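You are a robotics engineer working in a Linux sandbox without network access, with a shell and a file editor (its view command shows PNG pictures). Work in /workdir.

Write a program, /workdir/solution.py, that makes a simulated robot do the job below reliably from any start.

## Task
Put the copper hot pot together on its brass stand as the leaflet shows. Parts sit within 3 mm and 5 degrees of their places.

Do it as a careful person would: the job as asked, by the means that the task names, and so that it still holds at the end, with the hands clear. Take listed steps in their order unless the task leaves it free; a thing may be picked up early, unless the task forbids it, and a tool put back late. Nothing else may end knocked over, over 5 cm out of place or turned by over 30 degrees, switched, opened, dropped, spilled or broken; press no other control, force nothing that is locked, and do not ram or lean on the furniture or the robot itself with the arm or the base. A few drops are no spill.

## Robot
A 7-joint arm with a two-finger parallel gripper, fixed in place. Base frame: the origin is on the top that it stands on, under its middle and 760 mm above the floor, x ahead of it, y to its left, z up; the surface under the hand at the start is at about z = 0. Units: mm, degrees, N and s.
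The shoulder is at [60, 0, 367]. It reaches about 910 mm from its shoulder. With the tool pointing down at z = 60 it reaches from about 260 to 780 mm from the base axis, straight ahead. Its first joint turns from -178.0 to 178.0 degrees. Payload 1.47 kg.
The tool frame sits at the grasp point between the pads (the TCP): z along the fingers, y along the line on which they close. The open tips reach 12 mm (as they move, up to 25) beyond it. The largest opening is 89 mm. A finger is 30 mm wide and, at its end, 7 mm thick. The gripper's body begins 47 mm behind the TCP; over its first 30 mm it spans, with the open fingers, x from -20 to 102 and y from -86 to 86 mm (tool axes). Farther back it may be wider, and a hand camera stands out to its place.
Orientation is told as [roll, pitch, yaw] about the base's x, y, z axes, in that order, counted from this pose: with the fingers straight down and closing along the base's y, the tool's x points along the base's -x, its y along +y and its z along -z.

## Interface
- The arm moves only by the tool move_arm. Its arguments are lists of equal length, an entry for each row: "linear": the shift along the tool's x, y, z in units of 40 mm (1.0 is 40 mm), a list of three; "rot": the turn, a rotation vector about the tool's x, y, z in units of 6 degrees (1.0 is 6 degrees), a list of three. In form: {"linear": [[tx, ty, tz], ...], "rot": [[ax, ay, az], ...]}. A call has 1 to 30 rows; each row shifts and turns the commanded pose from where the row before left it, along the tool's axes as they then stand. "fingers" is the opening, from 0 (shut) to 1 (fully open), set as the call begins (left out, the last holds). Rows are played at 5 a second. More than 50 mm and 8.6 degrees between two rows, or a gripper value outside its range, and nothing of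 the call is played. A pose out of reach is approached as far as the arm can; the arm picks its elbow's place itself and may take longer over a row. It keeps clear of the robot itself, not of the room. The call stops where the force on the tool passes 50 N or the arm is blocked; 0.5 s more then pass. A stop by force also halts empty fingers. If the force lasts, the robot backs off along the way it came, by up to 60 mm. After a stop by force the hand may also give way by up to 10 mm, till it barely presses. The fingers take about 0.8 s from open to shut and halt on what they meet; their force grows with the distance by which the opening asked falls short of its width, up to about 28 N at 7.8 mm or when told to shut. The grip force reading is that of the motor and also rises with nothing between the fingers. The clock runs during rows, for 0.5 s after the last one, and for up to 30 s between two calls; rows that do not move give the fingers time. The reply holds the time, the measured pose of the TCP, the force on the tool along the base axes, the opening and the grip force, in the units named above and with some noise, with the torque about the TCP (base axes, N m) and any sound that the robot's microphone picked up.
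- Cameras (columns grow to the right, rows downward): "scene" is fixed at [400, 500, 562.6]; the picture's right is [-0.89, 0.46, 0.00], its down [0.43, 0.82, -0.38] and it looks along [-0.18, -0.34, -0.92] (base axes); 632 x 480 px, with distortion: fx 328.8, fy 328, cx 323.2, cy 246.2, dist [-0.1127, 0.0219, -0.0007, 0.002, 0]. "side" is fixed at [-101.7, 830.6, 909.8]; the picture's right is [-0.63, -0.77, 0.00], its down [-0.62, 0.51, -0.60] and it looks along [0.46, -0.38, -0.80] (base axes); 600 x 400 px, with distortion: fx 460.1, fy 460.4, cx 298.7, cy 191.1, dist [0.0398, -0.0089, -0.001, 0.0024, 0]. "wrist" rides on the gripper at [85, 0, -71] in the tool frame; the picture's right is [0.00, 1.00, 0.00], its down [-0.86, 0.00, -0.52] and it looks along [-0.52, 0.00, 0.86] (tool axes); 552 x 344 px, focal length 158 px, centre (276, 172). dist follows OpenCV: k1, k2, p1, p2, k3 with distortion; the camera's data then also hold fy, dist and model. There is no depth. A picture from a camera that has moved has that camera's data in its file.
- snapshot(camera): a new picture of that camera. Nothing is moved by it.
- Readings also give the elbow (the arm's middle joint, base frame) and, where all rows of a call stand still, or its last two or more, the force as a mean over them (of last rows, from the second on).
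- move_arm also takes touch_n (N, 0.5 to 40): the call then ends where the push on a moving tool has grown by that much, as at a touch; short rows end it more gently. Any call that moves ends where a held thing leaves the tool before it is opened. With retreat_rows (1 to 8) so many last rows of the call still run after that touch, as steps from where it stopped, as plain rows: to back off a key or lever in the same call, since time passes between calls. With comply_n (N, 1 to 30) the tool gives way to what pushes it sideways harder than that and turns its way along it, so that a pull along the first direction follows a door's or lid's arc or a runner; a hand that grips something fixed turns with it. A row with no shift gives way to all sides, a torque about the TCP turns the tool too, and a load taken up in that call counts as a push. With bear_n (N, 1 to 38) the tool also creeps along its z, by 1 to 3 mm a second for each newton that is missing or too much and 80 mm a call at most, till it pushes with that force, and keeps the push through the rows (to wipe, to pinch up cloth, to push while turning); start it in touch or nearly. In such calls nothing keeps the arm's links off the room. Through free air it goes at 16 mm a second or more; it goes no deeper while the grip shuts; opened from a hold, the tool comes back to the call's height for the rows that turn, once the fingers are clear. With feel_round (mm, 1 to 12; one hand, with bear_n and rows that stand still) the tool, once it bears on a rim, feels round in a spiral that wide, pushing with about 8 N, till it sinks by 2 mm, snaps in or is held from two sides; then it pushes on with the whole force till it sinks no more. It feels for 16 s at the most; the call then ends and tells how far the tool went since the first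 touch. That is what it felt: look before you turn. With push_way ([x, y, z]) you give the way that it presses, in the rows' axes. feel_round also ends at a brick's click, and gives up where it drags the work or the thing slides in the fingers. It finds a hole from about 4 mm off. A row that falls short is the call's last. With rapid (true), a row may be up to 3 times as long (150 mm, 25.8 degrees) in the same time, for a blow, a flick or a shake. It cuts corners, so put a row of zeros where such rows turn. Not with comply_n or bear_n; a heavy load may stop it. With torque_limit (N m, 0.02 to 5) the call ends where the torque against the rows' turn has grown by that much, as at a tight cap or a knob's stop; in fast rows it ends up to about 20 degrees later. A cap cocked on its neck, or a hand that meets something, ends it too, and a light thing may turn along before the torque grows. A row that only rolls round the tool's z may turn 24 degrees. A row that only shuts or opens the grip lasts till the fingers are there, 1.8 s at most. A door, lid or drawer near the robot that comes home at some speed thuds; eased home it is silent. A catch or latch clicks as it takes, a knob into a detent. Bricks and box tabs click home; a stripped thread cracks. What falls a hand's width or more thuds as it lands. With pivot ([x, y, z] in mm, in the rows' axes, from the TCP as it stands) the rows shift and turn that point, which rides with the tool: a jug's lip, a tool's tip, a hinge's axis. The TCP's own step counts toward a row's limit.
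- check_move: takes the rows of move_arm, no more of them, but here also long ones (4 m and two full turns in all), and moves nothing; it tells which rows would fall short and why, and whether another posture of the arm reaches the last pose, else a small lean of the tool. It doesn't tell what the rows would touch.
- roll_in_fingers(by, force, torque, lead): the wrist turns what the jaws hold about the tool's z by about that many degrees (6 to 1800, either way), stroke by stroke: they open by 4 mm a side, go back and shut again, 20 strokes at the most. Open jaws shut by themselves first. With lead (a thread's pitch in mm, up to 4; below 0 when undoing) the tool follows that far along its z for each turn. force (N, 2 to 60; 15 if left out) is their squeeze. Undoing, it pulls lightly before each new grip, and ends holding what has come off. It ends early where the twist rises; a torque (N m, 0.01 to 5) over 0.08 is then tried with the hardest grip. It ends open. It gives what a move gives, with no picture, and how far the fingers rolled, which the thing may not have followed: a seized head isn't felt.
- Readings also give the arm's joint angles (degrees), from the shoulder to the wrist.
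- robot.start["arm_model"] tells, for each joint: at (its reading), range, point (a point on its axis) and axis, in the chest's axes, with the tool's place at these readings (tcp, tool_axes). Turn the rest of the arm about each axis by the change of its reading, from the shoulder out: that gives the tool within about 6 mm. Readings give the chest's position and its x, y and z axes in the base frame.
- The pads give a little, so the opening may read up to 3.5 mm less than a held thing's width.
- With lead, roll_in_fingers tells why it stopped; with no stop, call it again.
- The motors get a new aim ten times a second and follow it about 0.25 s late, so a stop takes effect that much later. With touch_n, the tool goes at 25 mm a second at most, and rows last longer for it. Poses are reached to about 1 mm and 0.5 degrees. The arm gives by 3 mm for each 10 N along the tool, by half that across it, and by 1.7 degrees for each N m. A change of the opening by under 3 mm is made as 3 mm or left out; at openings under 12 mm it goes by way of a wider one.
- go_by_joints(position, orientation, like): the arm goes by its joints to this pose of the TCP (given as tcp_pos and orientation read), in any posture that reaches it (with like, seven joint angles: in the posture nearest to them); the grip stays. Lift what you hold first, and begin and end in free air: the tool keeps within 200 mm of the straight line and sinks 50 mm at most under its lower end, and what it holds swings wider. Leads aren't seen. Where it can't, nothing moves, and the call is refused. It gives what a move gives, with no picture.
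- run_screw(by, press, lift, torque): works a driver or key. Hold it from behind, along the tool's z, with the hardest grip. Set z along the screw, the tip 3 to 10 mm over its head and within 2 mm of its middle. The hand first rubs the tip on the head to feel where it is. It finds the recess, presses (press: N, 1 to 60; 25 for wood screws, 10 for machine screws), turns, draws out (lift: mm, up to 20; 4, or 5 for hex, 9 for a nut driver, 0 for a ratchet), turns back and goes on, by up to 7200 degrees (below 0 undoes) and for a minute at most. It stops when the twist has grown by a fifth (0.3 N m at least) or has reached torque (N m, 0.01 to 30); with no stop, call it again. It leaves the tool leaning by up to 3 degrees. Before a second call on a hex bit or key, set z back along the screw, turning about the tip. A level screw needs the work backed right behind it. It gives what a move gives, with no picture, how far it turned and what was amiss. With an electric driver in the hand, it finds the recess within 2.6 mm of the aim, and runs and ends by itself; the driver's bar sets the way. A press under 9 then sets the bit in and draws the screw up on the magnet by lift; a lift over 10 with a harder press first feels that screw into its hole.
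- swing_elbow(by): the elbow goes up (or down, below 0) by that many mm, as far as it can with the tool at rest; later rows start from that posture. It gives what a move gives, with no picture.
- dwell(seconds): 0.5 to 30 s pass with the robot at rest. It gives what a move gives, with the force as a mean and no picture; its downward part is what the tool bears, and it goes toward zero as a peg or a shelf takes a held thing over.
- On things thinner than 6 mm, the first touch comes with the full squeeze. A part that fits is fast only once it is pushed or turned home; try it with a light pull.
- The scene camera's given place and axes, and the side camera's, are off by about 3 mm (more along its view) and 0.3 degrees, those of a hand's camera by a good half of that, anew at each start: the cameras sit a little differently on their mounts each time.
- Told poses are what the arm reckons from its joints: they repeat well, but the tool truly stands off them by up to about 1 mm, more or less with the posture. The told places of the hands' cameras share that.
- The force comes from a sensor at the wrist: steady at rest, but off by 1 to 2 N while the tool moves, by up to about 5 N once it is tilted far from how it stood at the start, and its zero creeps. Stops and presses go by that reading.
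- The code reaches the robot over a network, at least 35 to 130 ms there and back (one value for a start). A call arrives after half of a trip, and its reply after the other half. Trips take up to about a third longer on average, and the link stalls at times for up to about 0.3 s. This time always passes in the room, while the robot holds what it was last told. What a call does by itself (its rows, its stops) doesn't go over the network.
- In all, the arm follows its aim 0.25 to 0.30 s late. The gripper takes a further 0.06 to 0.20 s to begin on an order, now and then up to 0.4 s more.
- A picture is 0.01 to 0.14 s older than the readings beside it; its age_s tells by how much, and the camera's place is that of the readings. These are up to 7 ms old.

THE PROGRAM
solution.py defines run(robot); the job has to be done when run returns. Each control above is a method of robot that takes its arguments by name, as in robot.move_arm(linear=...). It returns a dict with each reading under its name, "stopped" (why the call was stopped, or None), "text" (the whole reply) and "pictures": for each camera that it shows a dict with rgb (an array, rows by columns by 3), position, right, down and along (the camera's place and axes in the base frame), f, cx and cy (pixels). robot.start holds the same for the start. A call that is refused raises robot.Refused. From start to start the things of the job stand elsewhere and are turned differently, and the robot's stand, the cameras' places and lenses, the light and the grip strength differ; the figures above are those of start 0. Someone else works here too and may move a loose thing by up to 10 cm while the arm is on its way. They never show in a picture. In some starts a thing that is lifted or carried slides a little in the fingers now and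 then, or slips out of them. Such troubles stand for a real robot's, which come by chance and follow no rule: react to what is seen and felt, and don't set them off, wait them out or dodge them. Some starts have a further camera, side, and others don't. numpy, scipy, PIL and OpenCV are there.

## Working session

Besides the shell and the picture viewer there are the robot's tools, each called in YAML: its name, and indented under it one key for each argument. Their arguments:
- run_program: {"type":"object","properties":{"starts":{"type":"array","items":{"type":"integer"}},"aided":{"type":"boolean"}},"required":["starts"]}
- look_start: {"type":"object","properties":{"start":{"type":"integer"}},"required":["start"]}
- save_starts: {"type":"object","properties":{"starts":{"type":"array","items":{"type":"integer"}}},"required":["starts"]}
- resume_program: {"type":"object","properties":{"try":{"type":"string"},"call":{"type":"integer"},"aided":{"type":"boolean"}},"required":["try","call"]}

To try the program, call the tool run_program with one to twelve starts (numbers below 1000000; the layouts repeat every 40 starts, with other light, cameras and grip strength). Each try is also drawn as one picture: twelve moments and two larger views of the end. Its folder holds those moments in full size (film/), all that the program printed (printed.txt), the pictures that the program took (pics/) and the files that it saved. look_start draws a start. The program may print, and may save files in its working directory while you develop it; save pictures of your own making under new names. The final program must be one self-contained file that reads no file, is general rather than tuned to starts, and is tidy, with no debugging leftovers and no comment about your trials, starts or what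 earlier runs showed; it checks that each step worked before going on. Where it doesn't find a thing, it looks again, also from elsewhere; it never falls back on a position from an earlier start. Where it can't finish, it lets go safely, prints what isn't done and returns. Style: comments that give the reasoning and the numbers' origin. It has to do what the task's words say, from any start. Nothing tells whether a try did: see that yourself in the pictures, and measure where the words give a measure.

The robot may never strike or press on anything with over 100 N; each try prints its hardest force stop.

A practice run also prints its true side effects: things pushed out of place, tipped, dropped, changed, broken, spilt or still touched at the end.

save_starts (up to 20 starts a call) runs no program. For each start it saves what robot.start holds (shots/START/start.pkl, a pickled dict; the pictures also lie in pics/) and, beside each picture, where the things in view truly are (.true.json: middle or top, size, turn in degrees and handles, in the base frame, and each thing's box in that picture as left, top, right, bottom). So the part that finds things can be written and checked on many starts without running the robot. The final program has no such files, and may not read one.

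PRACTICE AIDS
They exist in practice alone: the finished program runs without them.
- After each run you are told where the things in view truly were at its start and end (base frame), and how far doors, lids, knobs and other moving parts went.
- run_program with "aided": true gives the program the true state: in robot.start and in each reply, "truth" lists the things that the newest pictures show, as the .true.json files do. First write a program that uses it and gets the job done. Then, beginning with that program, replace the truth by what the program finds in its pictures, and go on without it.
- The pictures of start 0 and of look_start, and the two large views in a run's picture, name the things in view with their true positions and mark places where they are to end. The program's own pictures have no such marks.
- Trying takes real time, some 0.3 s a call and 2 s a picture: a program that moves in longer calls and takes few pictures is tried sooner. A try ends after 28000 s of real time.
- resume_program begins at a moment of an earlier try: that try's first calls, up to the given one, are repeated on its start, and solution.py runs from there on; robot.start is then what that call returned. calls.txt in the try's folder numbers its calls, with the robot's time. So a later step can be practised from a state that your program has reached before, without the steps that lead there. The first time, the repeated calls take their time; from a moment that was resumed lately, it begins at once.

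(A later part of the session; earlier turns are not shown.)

```bash
cd /workdir && cat src/f_scene.py src/g_plan.py
```

```text
# --------------------------------------------------------- where things are

SURE = 0.65  # a quality that no false match comes near
SEEN = 0.42  # the least that counts as a sighting
THERE = 0.3  # the least that confirms a thing where it is expected; an empty place gives up to 0.2


class Scene:
    """Every thing's pose, kept up to date from pictures."""

    def __init__(self, arm):
        self.arm, self.mount = arm, pose()
        self.at = {"pedestal": pose()}
        self.on = {}  # what a part sits in, where it doesn't stand on the table

    def look(self, camera="wrist"):
        picture = self.arm.robot.snapshot(camera=camera)["pictures"][camera]
        return View(picture, self.arm.hulls(camera), self.mount if camera == "wrist" else pose())

    def others(self, *names):
        return [(SHAPES[name], at) for name, at in self.at.items() if name not in names]

    def middle(self, name):
        return moved(self.at[name], SHAPES[name].middle)

    def bottom(self, name):
        return self.bottom(self.on[name]) if name in self.on else name

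    def move(self, name, to):
        """Gives a thing a new pose; what sits in it goes along."""
        for part in [part for part, base in self.on.items() if base == name]:
            self.move(part, to @ inverse(self.at[name]) @ self.at[part])
        self.at[name] = to

    def refit(self, name, views, *slacks, axes=np.eye(3), margin=0.1):
        """Corrects a thing's pose, and tells whether the pictures show it there.

        A later, wider slack is only used where it suits the pictures better by the margin.
        """
        shape, others = SHAPES[name], self.others(name)
        fits = [fit(shape, self.at[name], views, others, slack, axes) for slack in slacks]
        if shape.fittings and len(views) > 1:
            fits = [fit(shape, face(shape, at, views, others), views, others, (0.5, 0.5, 0, 0, 0, 3)) for at in fits]
        merits = np.array([quality(shape, at, views, others) for at in fits])
        best = (merits - margin * np.arange(len(fits))).argmax()
        if merits[best] > THERE:
            self.move(name, unspun(fits[best], self.at[name]) if shape.round else fits[best])
        return merits[best] > THERE

    def best_fit(self, name, views, guesses, others, slack, allowed=lambda at: True):
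        """The best that can be made of these guesses, as (quality, pose)."""
        shape, found = SHAPES[name], [(0, None)]
        for at in guesses:
            at = face(shape, fit(shape, at, views, others, slack), views, others)
            at = fit(shape, at, views, others, slack)
            found.append((quality(shape, at, views, others) * allowed(at), at))
            if found[-1][0] > SURE:
                break
        return max(found, key=lambda entry: entry[0])

    def can_rest(self, name, at):
        """Whether a part could lie like this: sunk into nothing, and either level or propped by something."""
        skin = moved(at, SHAPES[name].skin)
        rooms = np.min([shape.distance(there, skin) for shape, there in self.others(name)], 0)
        level = min(abs(tilt(at) - norm(FALLS[name].rests))) < 6 and skin[:, 2].min() < 3
        return (rooms < -1).mean() < 0.1 and skin[:, 2].min() > -4 and (level or rooms.min() < 4)

    def search_table(self, name, views, centre, reach, rest=0 * X):
        """Seeks a thing that stands on the table, or that rests there after the given turn."""
        shape, others, pitch = SHAPES[name], self.others(name), SHAPES[name].bound / 8
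        guesses = guess_by_colour(shape, shape.stances([rest]), square(centre, reach, pitch), views, others)
        return self.best_fit(name, views, guesses, others, (1.5 * pitch + 2, 1.5 * pitch + 2, 0, 0, 0, 10))

    def search_fallen(self, name, views, centre, askew):
        """Seeks a part on the table or on other things near by; if askew, up to 35 degrees from how it can rest."""
        shape, others = SHAPES[name], self.others(name)
        stances, places = shape.stances(FALLS[name].rests, 10), square(centre, 90 if askew else 130, 3)
        if askew:
            leans = np.random.default_rng(0).uniform(-35, 35, (500, 3)) * (1, 1, 0)
            stances = [shape.grounded(turn(lean) @ stance) for lean, stance in zip(leans, itertools.cycle(stances))]
        tops = self.skyline(name, "leaflet", within=0)(places)
        guesses = guess_by_edges(shape, stances, np.r_[places, (places + np.outer(tops, Z))[tops > 0]], views, others)
        slack = (4, 4, 6, 10, 10, 10) if askew else (4, 4, 1, 0, 0, 8)
        return self.best_fit(name, views, guesses, others, slack, functools.partial(self.can_rest, name))

    def shows(self, name, view):
        return quality(SHAPES[name], self.at[name], [view], self.others(name)) > THERE

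    def missing(self, name, view):
        """Whether a picture should show a thing and doesn't."""
        return view.outline(SHAPES[name], self.at[name], self.others(name))[2] > 0.45 and not self.shows(name, view)

    def refresh(self, view, held=None):
        """Finds again what this picture should show and doesn't: someone may have moved it by 10 cm."""
        views = [view]
        for name in [name for name in self.at if name not in ("pedestal", held, *DIVIDERS)]:
            if not self.missing(name, view) or (name in self.on and self.shows(self.on[name], view)):
                continue
            shape, at = SHAPES[name], self.at[name]
            views[1:] = views[1:] or [self.look("scene")]
            stack = [other for other in self.at if self.bottom(other) == self.bottom(name)]
            middle, pitch = self.middle(name), shape.bound / 8
            stances = [turn(angle * Z, middle) @ at for angle in ([0] if shape.round else range(-45, 46, 15))]
            guesses = guess_by_colour(shape, stances, square((0, 0), 120, pitch), views, self.others(*stack))
            slack = pitch + 3, pitch + 3, 0, 0, 0, 10 * (not shape.round)
            merit, now = self.best_fit(name, views, guesses, self.others(*stack), slack)
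            if merit > SEEN and apart(now, at) > 12:
                print(f"The {name} has moved by {apart(now, at):.0f} mm.")
                self.move(self.bottom(name), now @ inverse(at) @ self.at[self.bottom(name)])

    def calibrate(self, views):
        """Finds how the hand's camera sits on its mount, from pictures of the stand taken all round."""
        start, others = self.at["stand"], self.others("stand")
        spread = np.array([1.5, 1.5, 2, 0.2, 0.2, 0.2, 4, 4, 0.5])  # the mount's stated errors, and the stand's

        def sightings(y):
            change = spread * y
            self.mount, self.at["stand"] = pose(change[:3]) @ turn(change[3:6]), pose(change[6:]) @ start
            for view in views:
                view.remount(self.mount)
            return [(view, SHAPES["stand"], self.at["stand"], others) for view in views]

        sightings(align(sightings, np.zeros(9), (5, 3, 2, 1.5)))

    def outside(self, places):
        """How far places lie outside the ground that the things stood on, which is surely table."""
        return np.array([-cv2.pointPolygonTest(self.ground, tuple(place[:2]), True) for place in places])

    def mark_ground(self):
        feet = [moved(at, shape.skin[shape.skin[:, 2] < 10]) for shape, at in self.others("pedestal")]
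        self.ground = cv2.convexHull(np.concatenate(feet)[:, :2].astype(np.float32))

    def skyline(self, *without, within=16):
        """A function that tells for points how high things stand within so many mm of them."""
        heights, cell = np.zeros((600, 600), np.float32), 4

        def cells(points):
            return tuple(np.moveaxis(np.clip(points[..., :2] / cell + 300, 0, 599).astype(int), -1, 0))

        for shape, at in self.others(*without):
            skin = moved(at, shape.skin)
            np.maximum.at(heights, cells(skin), skin[:, 2])
        heights = cv2.dilate(heights, cv2.getStructuringElement(cv2.MORPH_ELLIPSE, (2 * within // cell + 1,) * 2))
        return lambda points: heights[cells(points)]


# ---------------------------------------------------------------- planning

SPARE = 16  # by so much the fingers open beyond a part's width

# How a part is moved: the grip's width, the tool's pose on the part, and the part's pose at the end.
Move = collections.namedtuple("Move", "cost width hold goal")


def hold(grip, lean):
    """The tool's pose on a part: the pads' lowest corner at the grip's height, and their ends across its axis."""
    sine, cosine = np.sin(np.radians(abs(lean))), np.cos(np.radians(lean))
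    side = 1 if lean >= 0 else -1
    beside = min(16 * cosine - 8 * sine, grip.rise * cosine / (sine + 1e-9))
    return pose((-side * beside, 0, grip.low)) @ hand(0, lean) @ pose((16 * side, 0, -tip(grip.width)))


def awkwardness(arm, scene, name, tools, width, spare=SPARE):
    """For each tool pose, how tight it is for the open hand and for the joints; infinite where it won't do."""
    angles, reached = arm.postures(tools)
    own = (tip(width) - tip(width + spare)) * Z + hand_points(width + spare)
    points, under = np.array([moved(tool, own) for tool in tools]), arm.underside(angles)
    # The tips' place is known to a millimetre; farther up, the hand's model is rough and needs more room.
    need = np.minimum(1.5 + 0.15 * (tip(width) - own[:, 2]), 7)
    need = np.r_[need, need, [10] * under.shape[1]]
    coming = points + np.outer(np.resize(range(10, 80, 10), len(own)), Z)  # samples of the way down
    points = np.concatenate([points, coming, under], 1)
    rooms = [(shape.distance(at, points) / need).min(1) for shape, at in scene.others(name)]
    rooms = np.array(rooms + [(points[..., 2] / need).min(1)])
    cost = 3 * (np.maximum(3 - rooms, 0) ** 2).sum(0) + (angles[:, 6] / 80) ** 4 + (angles[:, 4] / 30) ** 2
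    return np.where(reached & (rooms.min(0) >= 1), cost + np.maximum(55 - angles[:, 3], 0) / 3, np.inf)


def best_move(arm, scene, name, goals, period):
    """The handiest way to take a part and set it at one of the goals, turned by any multiple of the period."""
    spins = np.arange(0, 360, 180 if name in DIVIDERS else ROUND)
    change = spins[None] - spins[:, None]
    best = Move(np.inf, None, None, None)
    for lean in 0, 15, -15, 30, -30, 45, -45, 60, -60, 75, -75:
        for rank, grip in enumerate(STEPS[name].grips):
            least = 0.4 * abs(lean) + 5 * (lean < 0) + 10 * rank  # leaning back puts the camera low
            if least >= best.cost:
                continue
            holds = [turn(spin * Z) @ hold(grip, lean) for spin in spins]
            taking = least + awkwardness(arm, scene, name, scene.at[name] @ holds, grip.width)
            if name in DIVIDERS:
                taking[1] += 20  # held this way round, the chimney hides it from the camera
            for goal in goals if taking.min() < best.cost else ():
                cost = taking[:, None] + awkwardness(arm, scene, name, goal @ holds, grip.width)
                cost[change % period != 0] = np.inf
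                i, j = np.unravel_index(cost.argmin(), cost.shape)
                if cost[i, j] < best.cost:
                    best = Move(cost[i, j], grip.width, holds[i], goal @ turn(change[i, j] * Z))
    return best


def pinch(frame, width, floor):
    """The tool's pose with these axes and the pads on their origin, as near the pads' middle as the floor allows."""
    corner = np.array([-16 * np.sign(round(frame[2, 0], 2)), 0, tip(width)])  # the lowest one
    inward = np.array([0, 0, tip(width) - 8]) - corner
    room = frame[2, 3] - (width / 2 + 15) * abs(frame[2, 1]) - floor - 1.6
    return frame @ pose(-corner - inward * np.clip(room / (frame[2, :3] @ inward), -0.1, 1))


def righting_move(arm, scene, name):
    """How to stand up a part that has fallen over: the hand leans one way to take it, the other to set it down.

    That makes a quarter turn, so a part that is upside down takes two such moves. Where the hand
    has no room to lean, the part is first moved as it lies to where there is.
    """
    shape, at, spots = SHAPES[name], scene.at[name], free_spots(arm, scene, name, 6)
    left = max(tilt(at) - 90, 55) if tilt(at) > 110 else 0  # the tilt after this move; from 55 the cap tips upright
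    floor = max(moved(at, shape.skin)[:, 2].min(), 0)

    def everywhere(stance):
        return np.concatenate(spots[:, None] @ [turn(angle * Z) for angle in ANY] @ shape.grounded(stance))

    def costs(tools, width):  # steep leans are the least sure
        if tilt(tools[0]) < 110 or moved(tools[0], hand_points(width))[:, 2].min() < 0:
            return np.full(len(tools), np.inf)
        return awkwardness(arm, scene, name, tools, width) + 30 * tools[:, 2, 0] ** 4

    lying = np.r_[[at], everywhere(at)]
    best, onward, holds = Move(np.inf, None, None, None), np.inf, []
    for (width, frame), lean in itertools.product(FALLS[name].pinches, np.arange(0, 360, 7.5)):
        held, upright = frame @ hand(0, lean), frame[2, 2] > 0.5
        if abs((at @ held)[2, 1]) > (0.15 if shape.body.round and upright else 0.5):  # the fingers close about level
            continue
        if not left and tilt(held) > 110 and held[2, 3] < (at @ held)[2, 3] - floor:
            held = pinch(held, width, 0)  # the table is nearest when it is set down
        else:
            held = inverse(at) @ pinch(at @ held, width, floor)
        taking = costs(lying @ held, width)
        holds.append((width, held, taking))
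        for slant in {left, -left} if upright and taking.min() < np.inf else ():
            goals = everywhere(turn(slant * Y) @ inverse(frame))
            setting = costs(goals @ held, width)
            onward = np.minimum(onward, taking + setting.min())
            if taking[0] + setting.min() < best.cost:
                best = Move(taking[0] + setting.min(), width, held, goals[setting.argmin()])
    for width, held, taking in holds:
        totals = 10 + 0.05 * norm((lying - at)[:, :3, 3]) + taking[0] + taking + onward
        if totals.min() < best.cost:
            best = Move(totals.min(), width, held, lying[totals.argmin()])
    return best


def dragging_move(arm, scene, name):
    """How to draw a part into the open with the shut fingers set on top of it, where they can't get round it."""
    shape, at, middle = SHAPES[name], scene.at[name], scene.middle(name)
    shifts = toward(np.arange(0, 360, 10))[:, None] * np.arange(0, 91, 6)[:, None]
    points = moved(at, shape.skin[shape.sample]) + 2 * Z + shifts[:, :, None]
    rooms = np.min([other.distance(there, points, 50).min(2) for other, there in scene.others(name)], 0)
    free = np.minimum.accumulate(rooms, 1) > min(rooms[0, 0], 0) - 1
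    free &= scene.outside(middle + shifts.reshape(-1, 3)).reshape(free.shape) < 20
    merits = np.where(free, rooms + 0.02 * norm(shifts), -np.inf)[:, 3:]
    top = shape.top(at)
    touch = top[(norm((top - middle)[:, :2]) - 0.3 * top[:, 2]).argmin()]
    tools = [pose(touch) @ hand(angle, lean) for angle in range(0, 360, ROUND) for lean in (0, 15, 30, 45, -15, -30)]
    tools = np.array([pinch(tool, 0, touch[2] - 1.6) for tool in tools])
    taking = awkwardness(arm, scene, name, tools, 0, 0) + 20 * abs(tools[:, 2, 0])
    tools, taking = tools[taking.argsort()[:20]], np.sort(taking)[:20]
    best = Move(np.inf, None, None, None)
    for i in np.flatnonzero(np.isfinite(merits.max(1))):
        shift = shifts[i, merits[i].argmax() + 3]
        on_the_way = [awkwardness(arm, scene, name, pose(share * shift) @ tools, 0, 0) for share in (0.33, 0.67, 1)]
        cost = taking + np.mean(on_the_way, 0) - merits[i].max()
        if cost.min() < best.cost:
            best = Move(cost.min(), 0, inverse(at) @ tools[cost.argmin()], pose(shift) @ at)
    return best


def free_spots(arm, scene, name, count):
    """Roomy places on the table in easy reach; first those on the way from a part to the stand."""
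    radius, spots = SHAPES[name].radius, square(arm.foot, 700, 15)
    spots = spots[abs(norm(spots - arm.foot) - 480) < 180]  # where the hand gets down upright
    spots = spots[scene.outside(spots) < -radius]
    skins = np.concatenate([moved(at, shape.skin[::10]) for shape, at in scene.others(name)])
    room = KDTree(skins[:, :2]).query(spots[:, :2])[0] - radius
    cost = norm(spots - scene.middle(name)) + norm(spots - scene.middle("stand")) + 15 * np.maximum(50 - room, 0)
    chosen = []
    for _ in range(count):
        chosen.append(spots[cost.argmin()])
        cost[norm(spots - chosen[-1]) < 80] = np.inf
    return np.array([pose(spot) for spot in chosen])


def route(arm, scene, goal, held=None):
    """Poses that lead the hand, and what it holds, past or over everything to the goal or to above it.

    A part is carried close over the table, and round things rather than over them, so that it
    does no harm if it falls.
    """
    ends = []
    for end in arm.tool, goal:  # as lean and roll against the arm, so the wrist never turns through its stop
        own = turn(-arm.azimuth(end[:3, 3]) * Z) @ end
        lean = unit(np.cross(own[:3, 2], Z)) * (180 - tilt(own))
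        ends.append([*end[:3, 3], *lean, heading((turn(-lean) @ own)[:, 0])])
    chord = (goal - arm.tool)[:3, 3] * (1, 1, 0)
    shares = np.linspace(0, 1, int(max(norm(chord) / 8, abs(np.diff(ends, axis=0)[0, 3:]).max() / 5)) + 2)
    stations = np.linspace(*ends, len(shares))
    body = hand_points(round(arm.gap))
    if held:
        body = np.r_[body, moved(inverse(arm.tool) @ scene.at[held], SHAPES[held].skin[::2])]
    skyline, choices = scene.skyline(held), []
    for bow in (0, 0.15, -0.15, 0.3, -0.3, 0.45, -0.45) if norm(chord) > 100 else (0,):
        places = stations[:, :3] + bow * np.outer(np.sin(np.pi * shares), np.cross(Z, chord))
        way = np.array([pose(place) @ turn(arm.azimuth(place) * Z) @ turn(station[3:6]) @ hand(station[6])
                        for place, station in zip(places, stations)])
        angles, reached = arm.postures(way)
        points = np.concatenate([[moved(p, body) for p in way], arm.underside(angles)], 1)
        tops = skyline(points)
        heights = lowest = places[:, 2] + (tops + np.where(tops > 0, 28, 20) - points[..., 2]).max(1)
        if not held:  # an empty hand keeps above the parts, wherever someone may have put them
            heights = np.maximum(heights, max(min(places[[0, -1], 2]), min(norm(chord), 170)))
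        heights = np.minimum(np.maximum.accumulate(heights), np.maximum.accumulate(heights[::-1])[::-1])  # no dips
        way[:, 2, 3] = heights
        cost = (1 + 2.5 * bow ** 2) * heights.mean() + 1000 * (~reached).mean()
        cost += 5 * max(scene.outside(places).max(), 0) if held else 0
        choices.append((cost, [*way, raised(goal, max(lowest[-1] - goal[2, 3], 0))]))
    return min(choices, key=lambda choice: choice[0])[1]
```

```bash
cd /workdir && cat src/h_job.py
```

```text
# ----------------------------------------------------------------- the job

TRIES = 20  # for each part; standing up one that has fallen over takes up to four
HIGH = 380  # well above the leaflet, which is the tallest thing at 265 mm
FALLEN = 40  # the tilt beyond which a part is stood up on the table before it is fitted


class Job:
    def __init__(self, robot):
        self.arm = Arm(robot)
        self.scene = Scene(self.arm)
        self.held = None  # the part in the fingers
        self.grasp = None  # its pose in the tool's axes
        self.square = None  # the heading of the table's edge
        self.done = []

    # Getting about

    def go(self, *way, **options):
        try:
            return self.arm.go(*way, **options)
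        finally:
            if self.held:
                self.scene.at[self.held] = self.arm.tool @ self.grasp

    def travel(self, goal):
        way = route(self.arm, self.scene, goal, self.held)
        for leg in np.array_split(way, 1 + int(3 * norm((goal - self.arm.tool)[:3, 2]))):  # by 20 degrees of lean
            self.go(*leg, step=22 if self.held else 35)
            self.arm.raise_elbow()

    def rise(self):
        """Goes up above everything, and by the joints to over the stand, which undoes a cramped posture."""
        with contextlib.suppress(Setback):  # from a cramped posture the tool may get only near the aim
            self.go(raised(self.arm.tool, max(HIGH - self.arm.tool[2, 3], 0)))
        self.arm.swing_to(self.over(self.scene.middle("stand"), HIGH))

    def creep(self, goal):
        """Goes slowly where nothing should be in the way."""
        if self.go(goal, step=5, touch_n=8):
            self.go(raised(self.arm.tool, 10))
            raise Setback("something was in the hand's way")

    def views_from(self, tool, rolls=(-85, 85)):
        """Pictures with the camera on opposite sides of the tool, so that its errors cancel."""
        roll, views = self.arm.postures([tool])[0][0, 6], []
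        limit = 155 - max(rolls)  # keeps the last joint off its stops
        for angle in sorted(np.clip(wrapped(roll, 180), -limit, limit) - roll + np.array(rolls), key=abs, reverse=True):
            self.travel(tool @ turn(angle * Z))
            views.append(self.scene.look())
        return views

    def over(self, place, height):
        """A tool pose for looking down on a place, within the arm's easy reach."""
        azimuth, radius = self.arm.azimuth(place), np.clip(norm((place - self.arm.foot)[:2]), 280, 690)
        return pose(self.arm.foot + radius * toward(azimuth) + height * Z) @ hand(azimuth)

    # Finding things

    def sweep(self, radius, azimuths):
        """Pictures of the whole table."""
        arm, views = self.arm, []
        self.go(raised(arm.tool, max(HIGH - arm.tool[2, 3], 0)))
        for azimuth in sorted(azimuths, reverse=bool(arm.azimuth(arm.tool[:3, 3]) > np.mean(azimuths))):
            arm.swing_to(pose(arm.foot + radius * toward(azimuth) + HIGH * Z) @ hand(azimuth, 15))
            views.append(self.scene.look())
        return views + [self.scene.look("scene")]

    def survey(self):
        arm, scene, views = self.arm, self.scene, []
        missing = ["leaflet", "stand", "pot", "lid", "rack", "cup", "flue", "cap", "ring"]  # what hides most first
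        for radius, azimuths, enough in ((460, range(-65, 80, 45), 0.5), (380, range(-80, 90, 40), 0.5),
                                         (560, range(-70, 100, 40), SEEN)):  # a weak match is the last resort
            views = self.sweep(radius, azimuths)
            for name in list(missing):
                merit, at = scene.search_table(name, views, arm.foot, 900)
                if merit > enough:
                    scene.at[name] = at
                    missing.remove(name)
            if not missing:
                break
        else:
            raise Stuck("not found: " + ", ".join(missing))
        # The dividers stand in the rack's two slots, 48 mm apart, each with its cut corner clockwise.
        for name, angle in zip(DIVIDERS, (0, 180)):
            scene.at[name], scene.on[name] = scene.at["rack"] @ turn(angle * Z) @ pose((0, 24, 6)), "rack"
        scene.mark_ground()
        self.square = edge_heading(views, scene.at["stand"][:3, 3], heading(scene.at["leaflet"][:, 0]))
        self.rise()
        self.calibrate()

    def calibrate(self):
        scene = self.scene
        for _ in range(3):
            before, views = scene.at["stand"], []
            for height, roll in (220, 0), (110, -85), (110, 85), (110, 0):
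                self.travel(self.over(scene.middle("stand"), height) @ turn(roll * Z))
                views.append(scene.look())
            scene.refresh(views[-1])
            if apart(scene.at["stand"], before) < 8:
                return scene.calibrate(views)
        raise Stuck("the stand doesn't stay in one place")

    def sightings(self, name):
        """Lists of (quality, pose) for a lost part, each from a wider or slower search than the last."""
        scene, last = self.scene, self.scene.middle(name)

        def look_round(place):
            return self.views_from(self.over(place, place[2] + SHAPES[name].bound + 70), (-135, -45, 45, 135))

        rests = [] if name in DIVIDERS else list(FALLS[name].rests)  # steel has no colour to go by
        views = look_round(last)
        scene.refresh(views[-1], name)
        found = [scene.search_table(name, views, last, 300, rest) for rest in rests]
        for at in [scene.at[name]] + [seat for seat in self.seats(name) if norm(seat[:2, 3] - last[:2]) < 30]:
            merit, at = scene.best_fit(name, views, [at], scene.others(name), (1.5, 1.5, 0.5, 0, 0, 1.5))
            found.append((merit + SEEN - THERE, at))  # where it is expected, less is enough
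        yield found
        for askew in False, True:
            yield [scene.search_fallen(name, views, last, askew)]
        if rests:
            self.rise()
            views = self.sweep(480, range(-70, 100, 40))
            self.rise()
            yield [scene.search_table(name, views, last, 900, rest) for rest in rests]
        places = last * (1, 1, 0) + 190 * toward(np.arange(0, 360, 60))
        for place in places[scene.outside(places) < 100]:
            yield [scene.search_fallen(name, look_round(place), place, False)]

    def find(self, name):
        """Finds a part that has fallen or isn't where it was; if need be, all the searches are made twice."""
        scene, found = self.scene, []
        skin = moved(scene.at[name], SHAPES[name].skin)
        scene.at[name] = raised(scene.at[name], min((scene.skyline(name, within=0)(skin) - skin[:, 2]).max(), 0))
        for search, more in enumerate(itertools.chain(self.sightings(name), self.sightings(name))):
            found += [(merit, at) for merit, at in more if merit > SEEN and scene.can_rest(name, at)]
            merit, at = max(found, key=lambda entry: entry[0] - apart(entry[1], scene.at[name]) / 3000, default=(0, None))
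            if merit > (SURE if search < 2 else SEEN):  # a weak match only counts once all near by is tried
                scene.at[name] = at
                return
        raise Stuck(f"the {name} is nowhere to be seen")

    # Putting a part in its place

    def seats(self, name):
        """The poses in which a part is in its place."""
        step, at = STEPS[name], self.scene.at
        # The leaflet shows the handles toward the reader and away, and the dividers and knobs across.
        base = pose(at[step.base][:3, 3]) @ turn((heading(at["pot"][:, 0]) if step.base == "pot" else self.square) * Z)
        if name not in DIVIDERS:
            return [base @ pose(step.seat)]
        slots = [base @ turn(angle * Z) @ pose(step.seat) for angle in (0, 180)]
        return [slot for slot in slots if all(apart(slot, at[other]) > 20 for other in self.done if other in DIVIDERS)]

    def seat_like(self, name, like):
        """Of the poses in which a part is in its place, the nearest to this one."""
        seat, period = min(self.seats(name), key=lambda seat: apart(seat, like)), STEPS[name].period
        if SHAPES[name].round:
            return unspun(seat, like)
        return seat @ turn(period * round(heading((inverse(seat) @ like)[:, 0]) / period) * Z)

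    def seated(self, name):
        at = self.scene.at[name]
        seat = self.seat_like(name, at)
        return apart(at, seat) < 3 and norm(turn_between(at, seat)) < 5

    def take(self, name, move):
        """Grips a part. Tells False, and leaves it, if it has moved since the grip was chosen."""
        arm, scene, shape, planned = self.arm, self.scene, SHAPES[name], self.scene.at[name]
        arm.fingers(move.width + SPARE)
        lying = tilt(planned) > FALLEN
        views = self.views_from(self.over(scene.middle(name), 90) if lying else raised(planned @ move.hold, 65))
        scene.refresh(views[-1])
        if apart(scene.at[name], planned) > 8:
            return False
        if name in scene.on:  # the rack's edges are plainer than a divider's, which can only shift along its slot
            seen = (scene.refit("rack", views, (12, 12, 1, 0, 0, 8))
                    and scene.refit(name, views, (2, 0.3, 0.3, 0, 0, 0.3), (4, 2, 6, 5, 10, 3), axes=planned[:3, :3]))
        else:
            seen = scene.refit(name, views, (12, 12, 1, 0, 0, 8), (12, 12, 6, 12, 12, 12))
        if not seen:
            raise Setback(f"the {name} isn't where it was")
        if apart(scene.at[name], planned) > 8 or norm(turn_between(scene.at[name], planned)) > 8:
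            return False
        self.travel(raised(scene.at[name] @ move.hold, 50))
        for height in 8, 0:  # the last short move corrects the longer one's error
            self.creep(raised(scene.at[name] @ move.hold, height))
        if lying and name in DIVIDERS:  # it is only 3 mm thick, so the table is felt; the tips sink 2 mm as they shut
            self.go(raised(arm.tool, -8), step=0.6, touch_n=3)
            self.go(raised(arm.tool, 2))
        if not lying and scene.missing(name, scene.look()):
            raise Setback(f"the {name} isn't between the fingers")
        arm.fingers(0)
        if abs(arm.gap - move.width) > min(3.5, move.width / 2):
            raise Setback(f"the fingers shut to {arm.gap:.1f} mm on the {name}")
        self.held = name
        scene.on.pop(name, None)
        # The pads centre the part, but under load they stand up to a millimetre to one side.
        self.grasp = inverse(arm.tool) @ scene.at[name]
        self.grasp[1, 3] = 0
        scene.at[name] = fit(shape, arm.tool @ self.grasp, [scene.look()], scene.others(name),
                             (0, 1, 0, 0, 0, 0), arm.tool[:3, :3])
        self.grasp = inverse(arm.tool) @ scene.at[name]
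        return True

    def drag(self, name, move):
        if move.hold is None:
            raise Setback(f"the hand can't get at the {name}")
        arm, tool = self.arm, self.scene.at[name] @ move.hold
        arm.fingers(0)
        self.travel(raised(tool, 40))
        self.creep(raised(tool, 8))
        self.go(raised(tool, -8), step=1, touch_n=3)
        arm.press(between(arm.tool, move.goal @ inverse(self.scene.at[name]) @ arm.tool, 3, 5), 6)
        self.go(raised(arm.tool, 30), step=8)
        self.scene.at[name] = move.goal

    def see_grasp(self, view):
        """Sees whether the held part has slid or swung between the pads."""
        name, tool, before = self.held, self.arm.tool, self.scene.at[self.held]
        spin = not SHAPES[name].round
        self.scene.refit(name, [view], (0, 0, 0, 0, 0, 2 * spin), (5, 0.3, 10, 0, 0, 8 * spin),
                         (15, 0.3, 30, 0, 15, 25 * spin), axes=tool[:3, :3], margin=0.06)
        self.grasp = inverse(tool) @ self.scene.at[name]
        if apart(self.scene.at[name], before) > 1:
            print(f"The {name} has slid by {apart(self.scene.at[name], before):.0f} mm in the fingers.")

    def feel_grasp(self, slot):
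        """Feels how a divider sits in the fingers, as the camera sees it only edge on.

        Its lower edge is set on the pot's rim, 48 mm over the pot's floor, at two places, which
        tells its height and its slant. Then its inner edge is brought against the chimney.
        """
        self.go(raised(self.arm.tool, 25))
        near, far = (self.lower(slot @ pose(out * X), 60, lift=12) for out in (28, 48))
        slant = np.clip(heading((20, near - far)), -20, 20) * (abs(near - far) > 0.7)
        self.grasp = self.grasp @ pose((48 - near) * Z) @ turn(slant * Y)
        for out in 48, 14:
            self.go(slot @ pose((out, 0, 54)) @ inverse(self.grasp), step=5)
        if self.go(slot @ pose((-16, 0, 54)) @ inverse(self.grasp), step=0.6, touch_n=3):
            felt = (inverse(slot) @ self.scene.at[self.held])[0, 3]
            self.grasp = self.grasp @ pose((-1.7 - felt) * X)  # there the chimney is 1.7 mm inside the seated edge

    def lower(self, goal, depth, lift=0):
        """Lifts the held part, brings it over the goal and lowers it till it rests; slowly from the given depth.

        Tells how far above the goal it rests.
        """
        tool = goal @ inverse(self.grasp)
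        height = self.arm.tool[2, 3] + lift - tool[2, 3]
        above = raised(tool, min(height, depth + 4))
        touch = 9 if self.held == "pot" else 4  # the pot's own 5 N come off the hand first
        if lift:
            self.go(raised(self.arm.tool, lift), step=5)
        if not self.go(raised(tool, height), above, step=4, touch_n=touch):
            if not self.go(above, raised(tool, -12), step=1.5, touch_n=touch):
                raise Setback(f"the {self.held} meets nothing to rest on")
        return self.scene.at[self.held][2, 3] - goal[2, 3]

    def ease_in(self, goal, depth, lift=0):
        """As lower; then a light push that gives way sideways lets a round part slide down its seat's chamfer."""
        height = self.lower(goal, depth, lift)
        if self.held not in DIVIDERS and 1 < height < 7:
            self.arm.press([], 5, comply_n=1)
            self.scene.at[self.held] = self.arm.tool @ self.grasp
        return self.scene.at[self.held][2, 3] - goal[2, 3]

    def nudges(self, height):
        """What to try, in the held part's axes, when it rests too high. The fits leave about 1 mm of play."""
        if self.held not in DIVIDERS:
            return [pose(radius * toward(angle)) for radius, pitch in ((1.2, 60), (2.4, 40)) for angle in range(0, 360, pitch)]
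        if height < 38:  # between the chimney's ribs, and on those of the wall
            return [turn(angle * Z, -24 * X) for angle in (1, -1, 2, -2)]
        return [pose(y * Y) for y in (0.9, -0.9, 1.8, -1.8)] if height < 46 else []

    def feel_in(self, goal, depth, enough):
        """Lowers the held part into its place, trying round about where it catches. Tells whether it is in."""
        height = self.ease_in(goal, depth)
        nudges = self.nudges(height)
        while height > enough and nudges:
            trial = goal @ nudges.pop(0)
            lift = max(height + 3, 11) - (self.scene.at[self.held] - goal)[2, 3]
            lower = self.ease_in(trial, depth, lift)
            if lower < max(height - 1.5, enough):
                goal, height, nudges = trial, lower, self.nudges(lower)
        return height <= enough

    def release(self):
        self.arm.fingers(self.arm.gap + SPARE)
        self.held = None
        self.go(raised(self.arm.tool, 50), step=12)

    def set_down(self, goal):
        name = self.held
        self.travel(goal @ inverse(self.grasp))
        self.lower(goal, 3)
        self.release()
        self.scene.at[name] = goal

    def insert(self, goal):
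        scene, name, depth = self.scene, self.held, STEPS[self.held].depth
        for _ in range(2):
            self.travel(raised(goal, depth + 12) @ inverse(self.grasp))
            view = scene.look()
            if name not in DIVIDERS:
                self.see_grasp(view)
            scene.refresh(view, name)
            goal, before = self.seat_like(name, goal), goal
            if apart(goal, before) > 8:
                continue
            if name in DIVIDERS:  # 25 mm above the floor both ends are between their ribs, which lead it home
                done = self.feel_in(goal, depth, 25)
                if not done:
                    self.feel_grasp(goal)
                    done = self.feel_in(goal, depth, 25)
            else:
                done = self.feel_in(goal, depth, 3)
            if done:
                self.release()
                scene.at[name] = goal
                return
        raise Setback(f"the {name} doesn't go down into its place")

    def review(self, tool):
        """Takes two pictures of the work, and corrects by them where it stands."""
        views = self.views_from(tool)
        self.scene.refit("pot" if "pot" in self.done else "stand", views, (2, 2, 0.5, 0, 0, 2))
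        return views

    def feel_for(self, name):
        """Tells whether the fingers find a divider in its slot."""
        arm, scene = self.arm, self.scene
        scene.at[name] = slot = self.seat_like(name, scene.at[name])
        move = best_move(arm, scene, name, [slot], 360)
        if move.hold is None:
            return False
        self.travel(raised(slot @ move.hold, 50))
        self.creep(slot @ move.hold)
        arm.fingers(0)
        there = arm.holding
        self.release()
        return there

    def check(self, name):
        """Tells from two pictures whether a part sits in its place."""
        scene, at = self.scene, self.scene.at[name]
        top = moved(at, SHAPES[name].height * Z)
        roll = heading(at[:, 0]) if name in DIVIDERS else self.arm.azimuth(top)  # a divider is seen from its faces
        views = self.review(pose(top + 55 * Z) @ hand(roll))
        if name in DIVIDERS:  # between its ribs it can only stand too high; it mirrors the pot, so it shows faintly
            choices = [raised(self.seat_like(name, at), height) for height in range(0, 45, 6)]
            scene.at[name] = max(choices, key=lambda choice: quality(DIVIDER, choice, views, scene.others(name)))
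            seen = scene.refit(name, views, (0.5, 0.5, 0, 0, 0, 1)) or self.feel_for(name)
        else:
            seen = scene.refit(name, views, (2, 2, 1, 0, 0, 3), (4, 4, 8, 8, 8, 8), margin=0.06)
        if not seen:
            raise Setback(f"the {name} isn't seen in its place")
        return self.seated(name)

    def let_go(self):
        """Frees the hand after a setback; what it still holds is stood on the table."""
        arm, scene = self.arm, self.scene
        for _ in range(3):
            if self.held and arm.holding:
                goals = free_spots(arm, scene, self.held, 1) @ [turn(angle * Z) for angle in ANY]
                costs = awkwardness(arm, scene, self.held, goals @ inverse(self.grasp), round(arm.gap))
                with contextlib.suppress(Setback):
                    return self.set_down(goals[costs.argmin()])
        with contextlib.suppress(Setback):
            self.release()

    def bring(self, name):
        """Moves a part to its place; or first stands it up, or nearer by where no one grip suits both ends."""
        arm, scene, seats = self.arm, self.scene, self.seats(name)
        spot, lying, direct = free_spots(arm, scene, name, 1)[0], tilt(scene.at[name]) > FALLEN, False
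        if lying:
            move = righting_move(arm, scene, name)
        else:
            move = best_move(arm, scene, name, seats, STEPS[name].period)
            direct = move.cost < 40 or (name in DIVIDERS and move.hold is not None)
            if not direct:  # a divider is set down turned as in its slot, so that the slot's grip suits it there
                nearer = (best_move(arm, scene, name, [unspun(spot, seat) for seat in seats], 360) if name in DIVIDERS
                          else best_move(arm, scene, name, [spot], ROUND))
                direct = move.cost < nearer.cost + 25
                move = move if direct else nearer
        if move.hold is None:
            self.drag(name, dragging_move(arm, scene, name))
            self.find(name)
        elif self.take(name, move):
            self.insert(move.goal) if direct else self.set_down(move.goal)
            if lying:
                self.find(name)

    def fit_part(self, name):
        lost = False
        for _ in range(TRIES):
            try:
                if lost:
                    self.find(name)
                    self.review(self.over(self.scene.middle("stand"), 110))  # the work may have been knocked
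                    lost = False
                if not self.seated(name):
                    self.bring(name)
                if self.seated(name) and self.check(name):
                    self.scene.on[name] = STEPS[name].base
                    self.done.append(name)
                    return
            except Setback as setback:
                print(f"Setback with the {name}: {setback}.")
                self.let_go()
                if "fell short" in str(setback):
                    self.rise()
                lost = True
        raise Stuck(f"the {name} isn't in its place after {TRIES} tries")


def run(robot):
    job = Job(robot)
    try:
        job.survey()
        for name in STEPS:
            job.fit_part(name)
        print("The hot pot is put together.")
    except (Stuck, Setback, robot.Refused) as trouble:
        print(f"Stopped: {trouble}. Not done: {', '.join(name for name in STEPS if name not in job.done)}.")
    with contextlib.suppress(robot.Refused):
        job.let_go()
```

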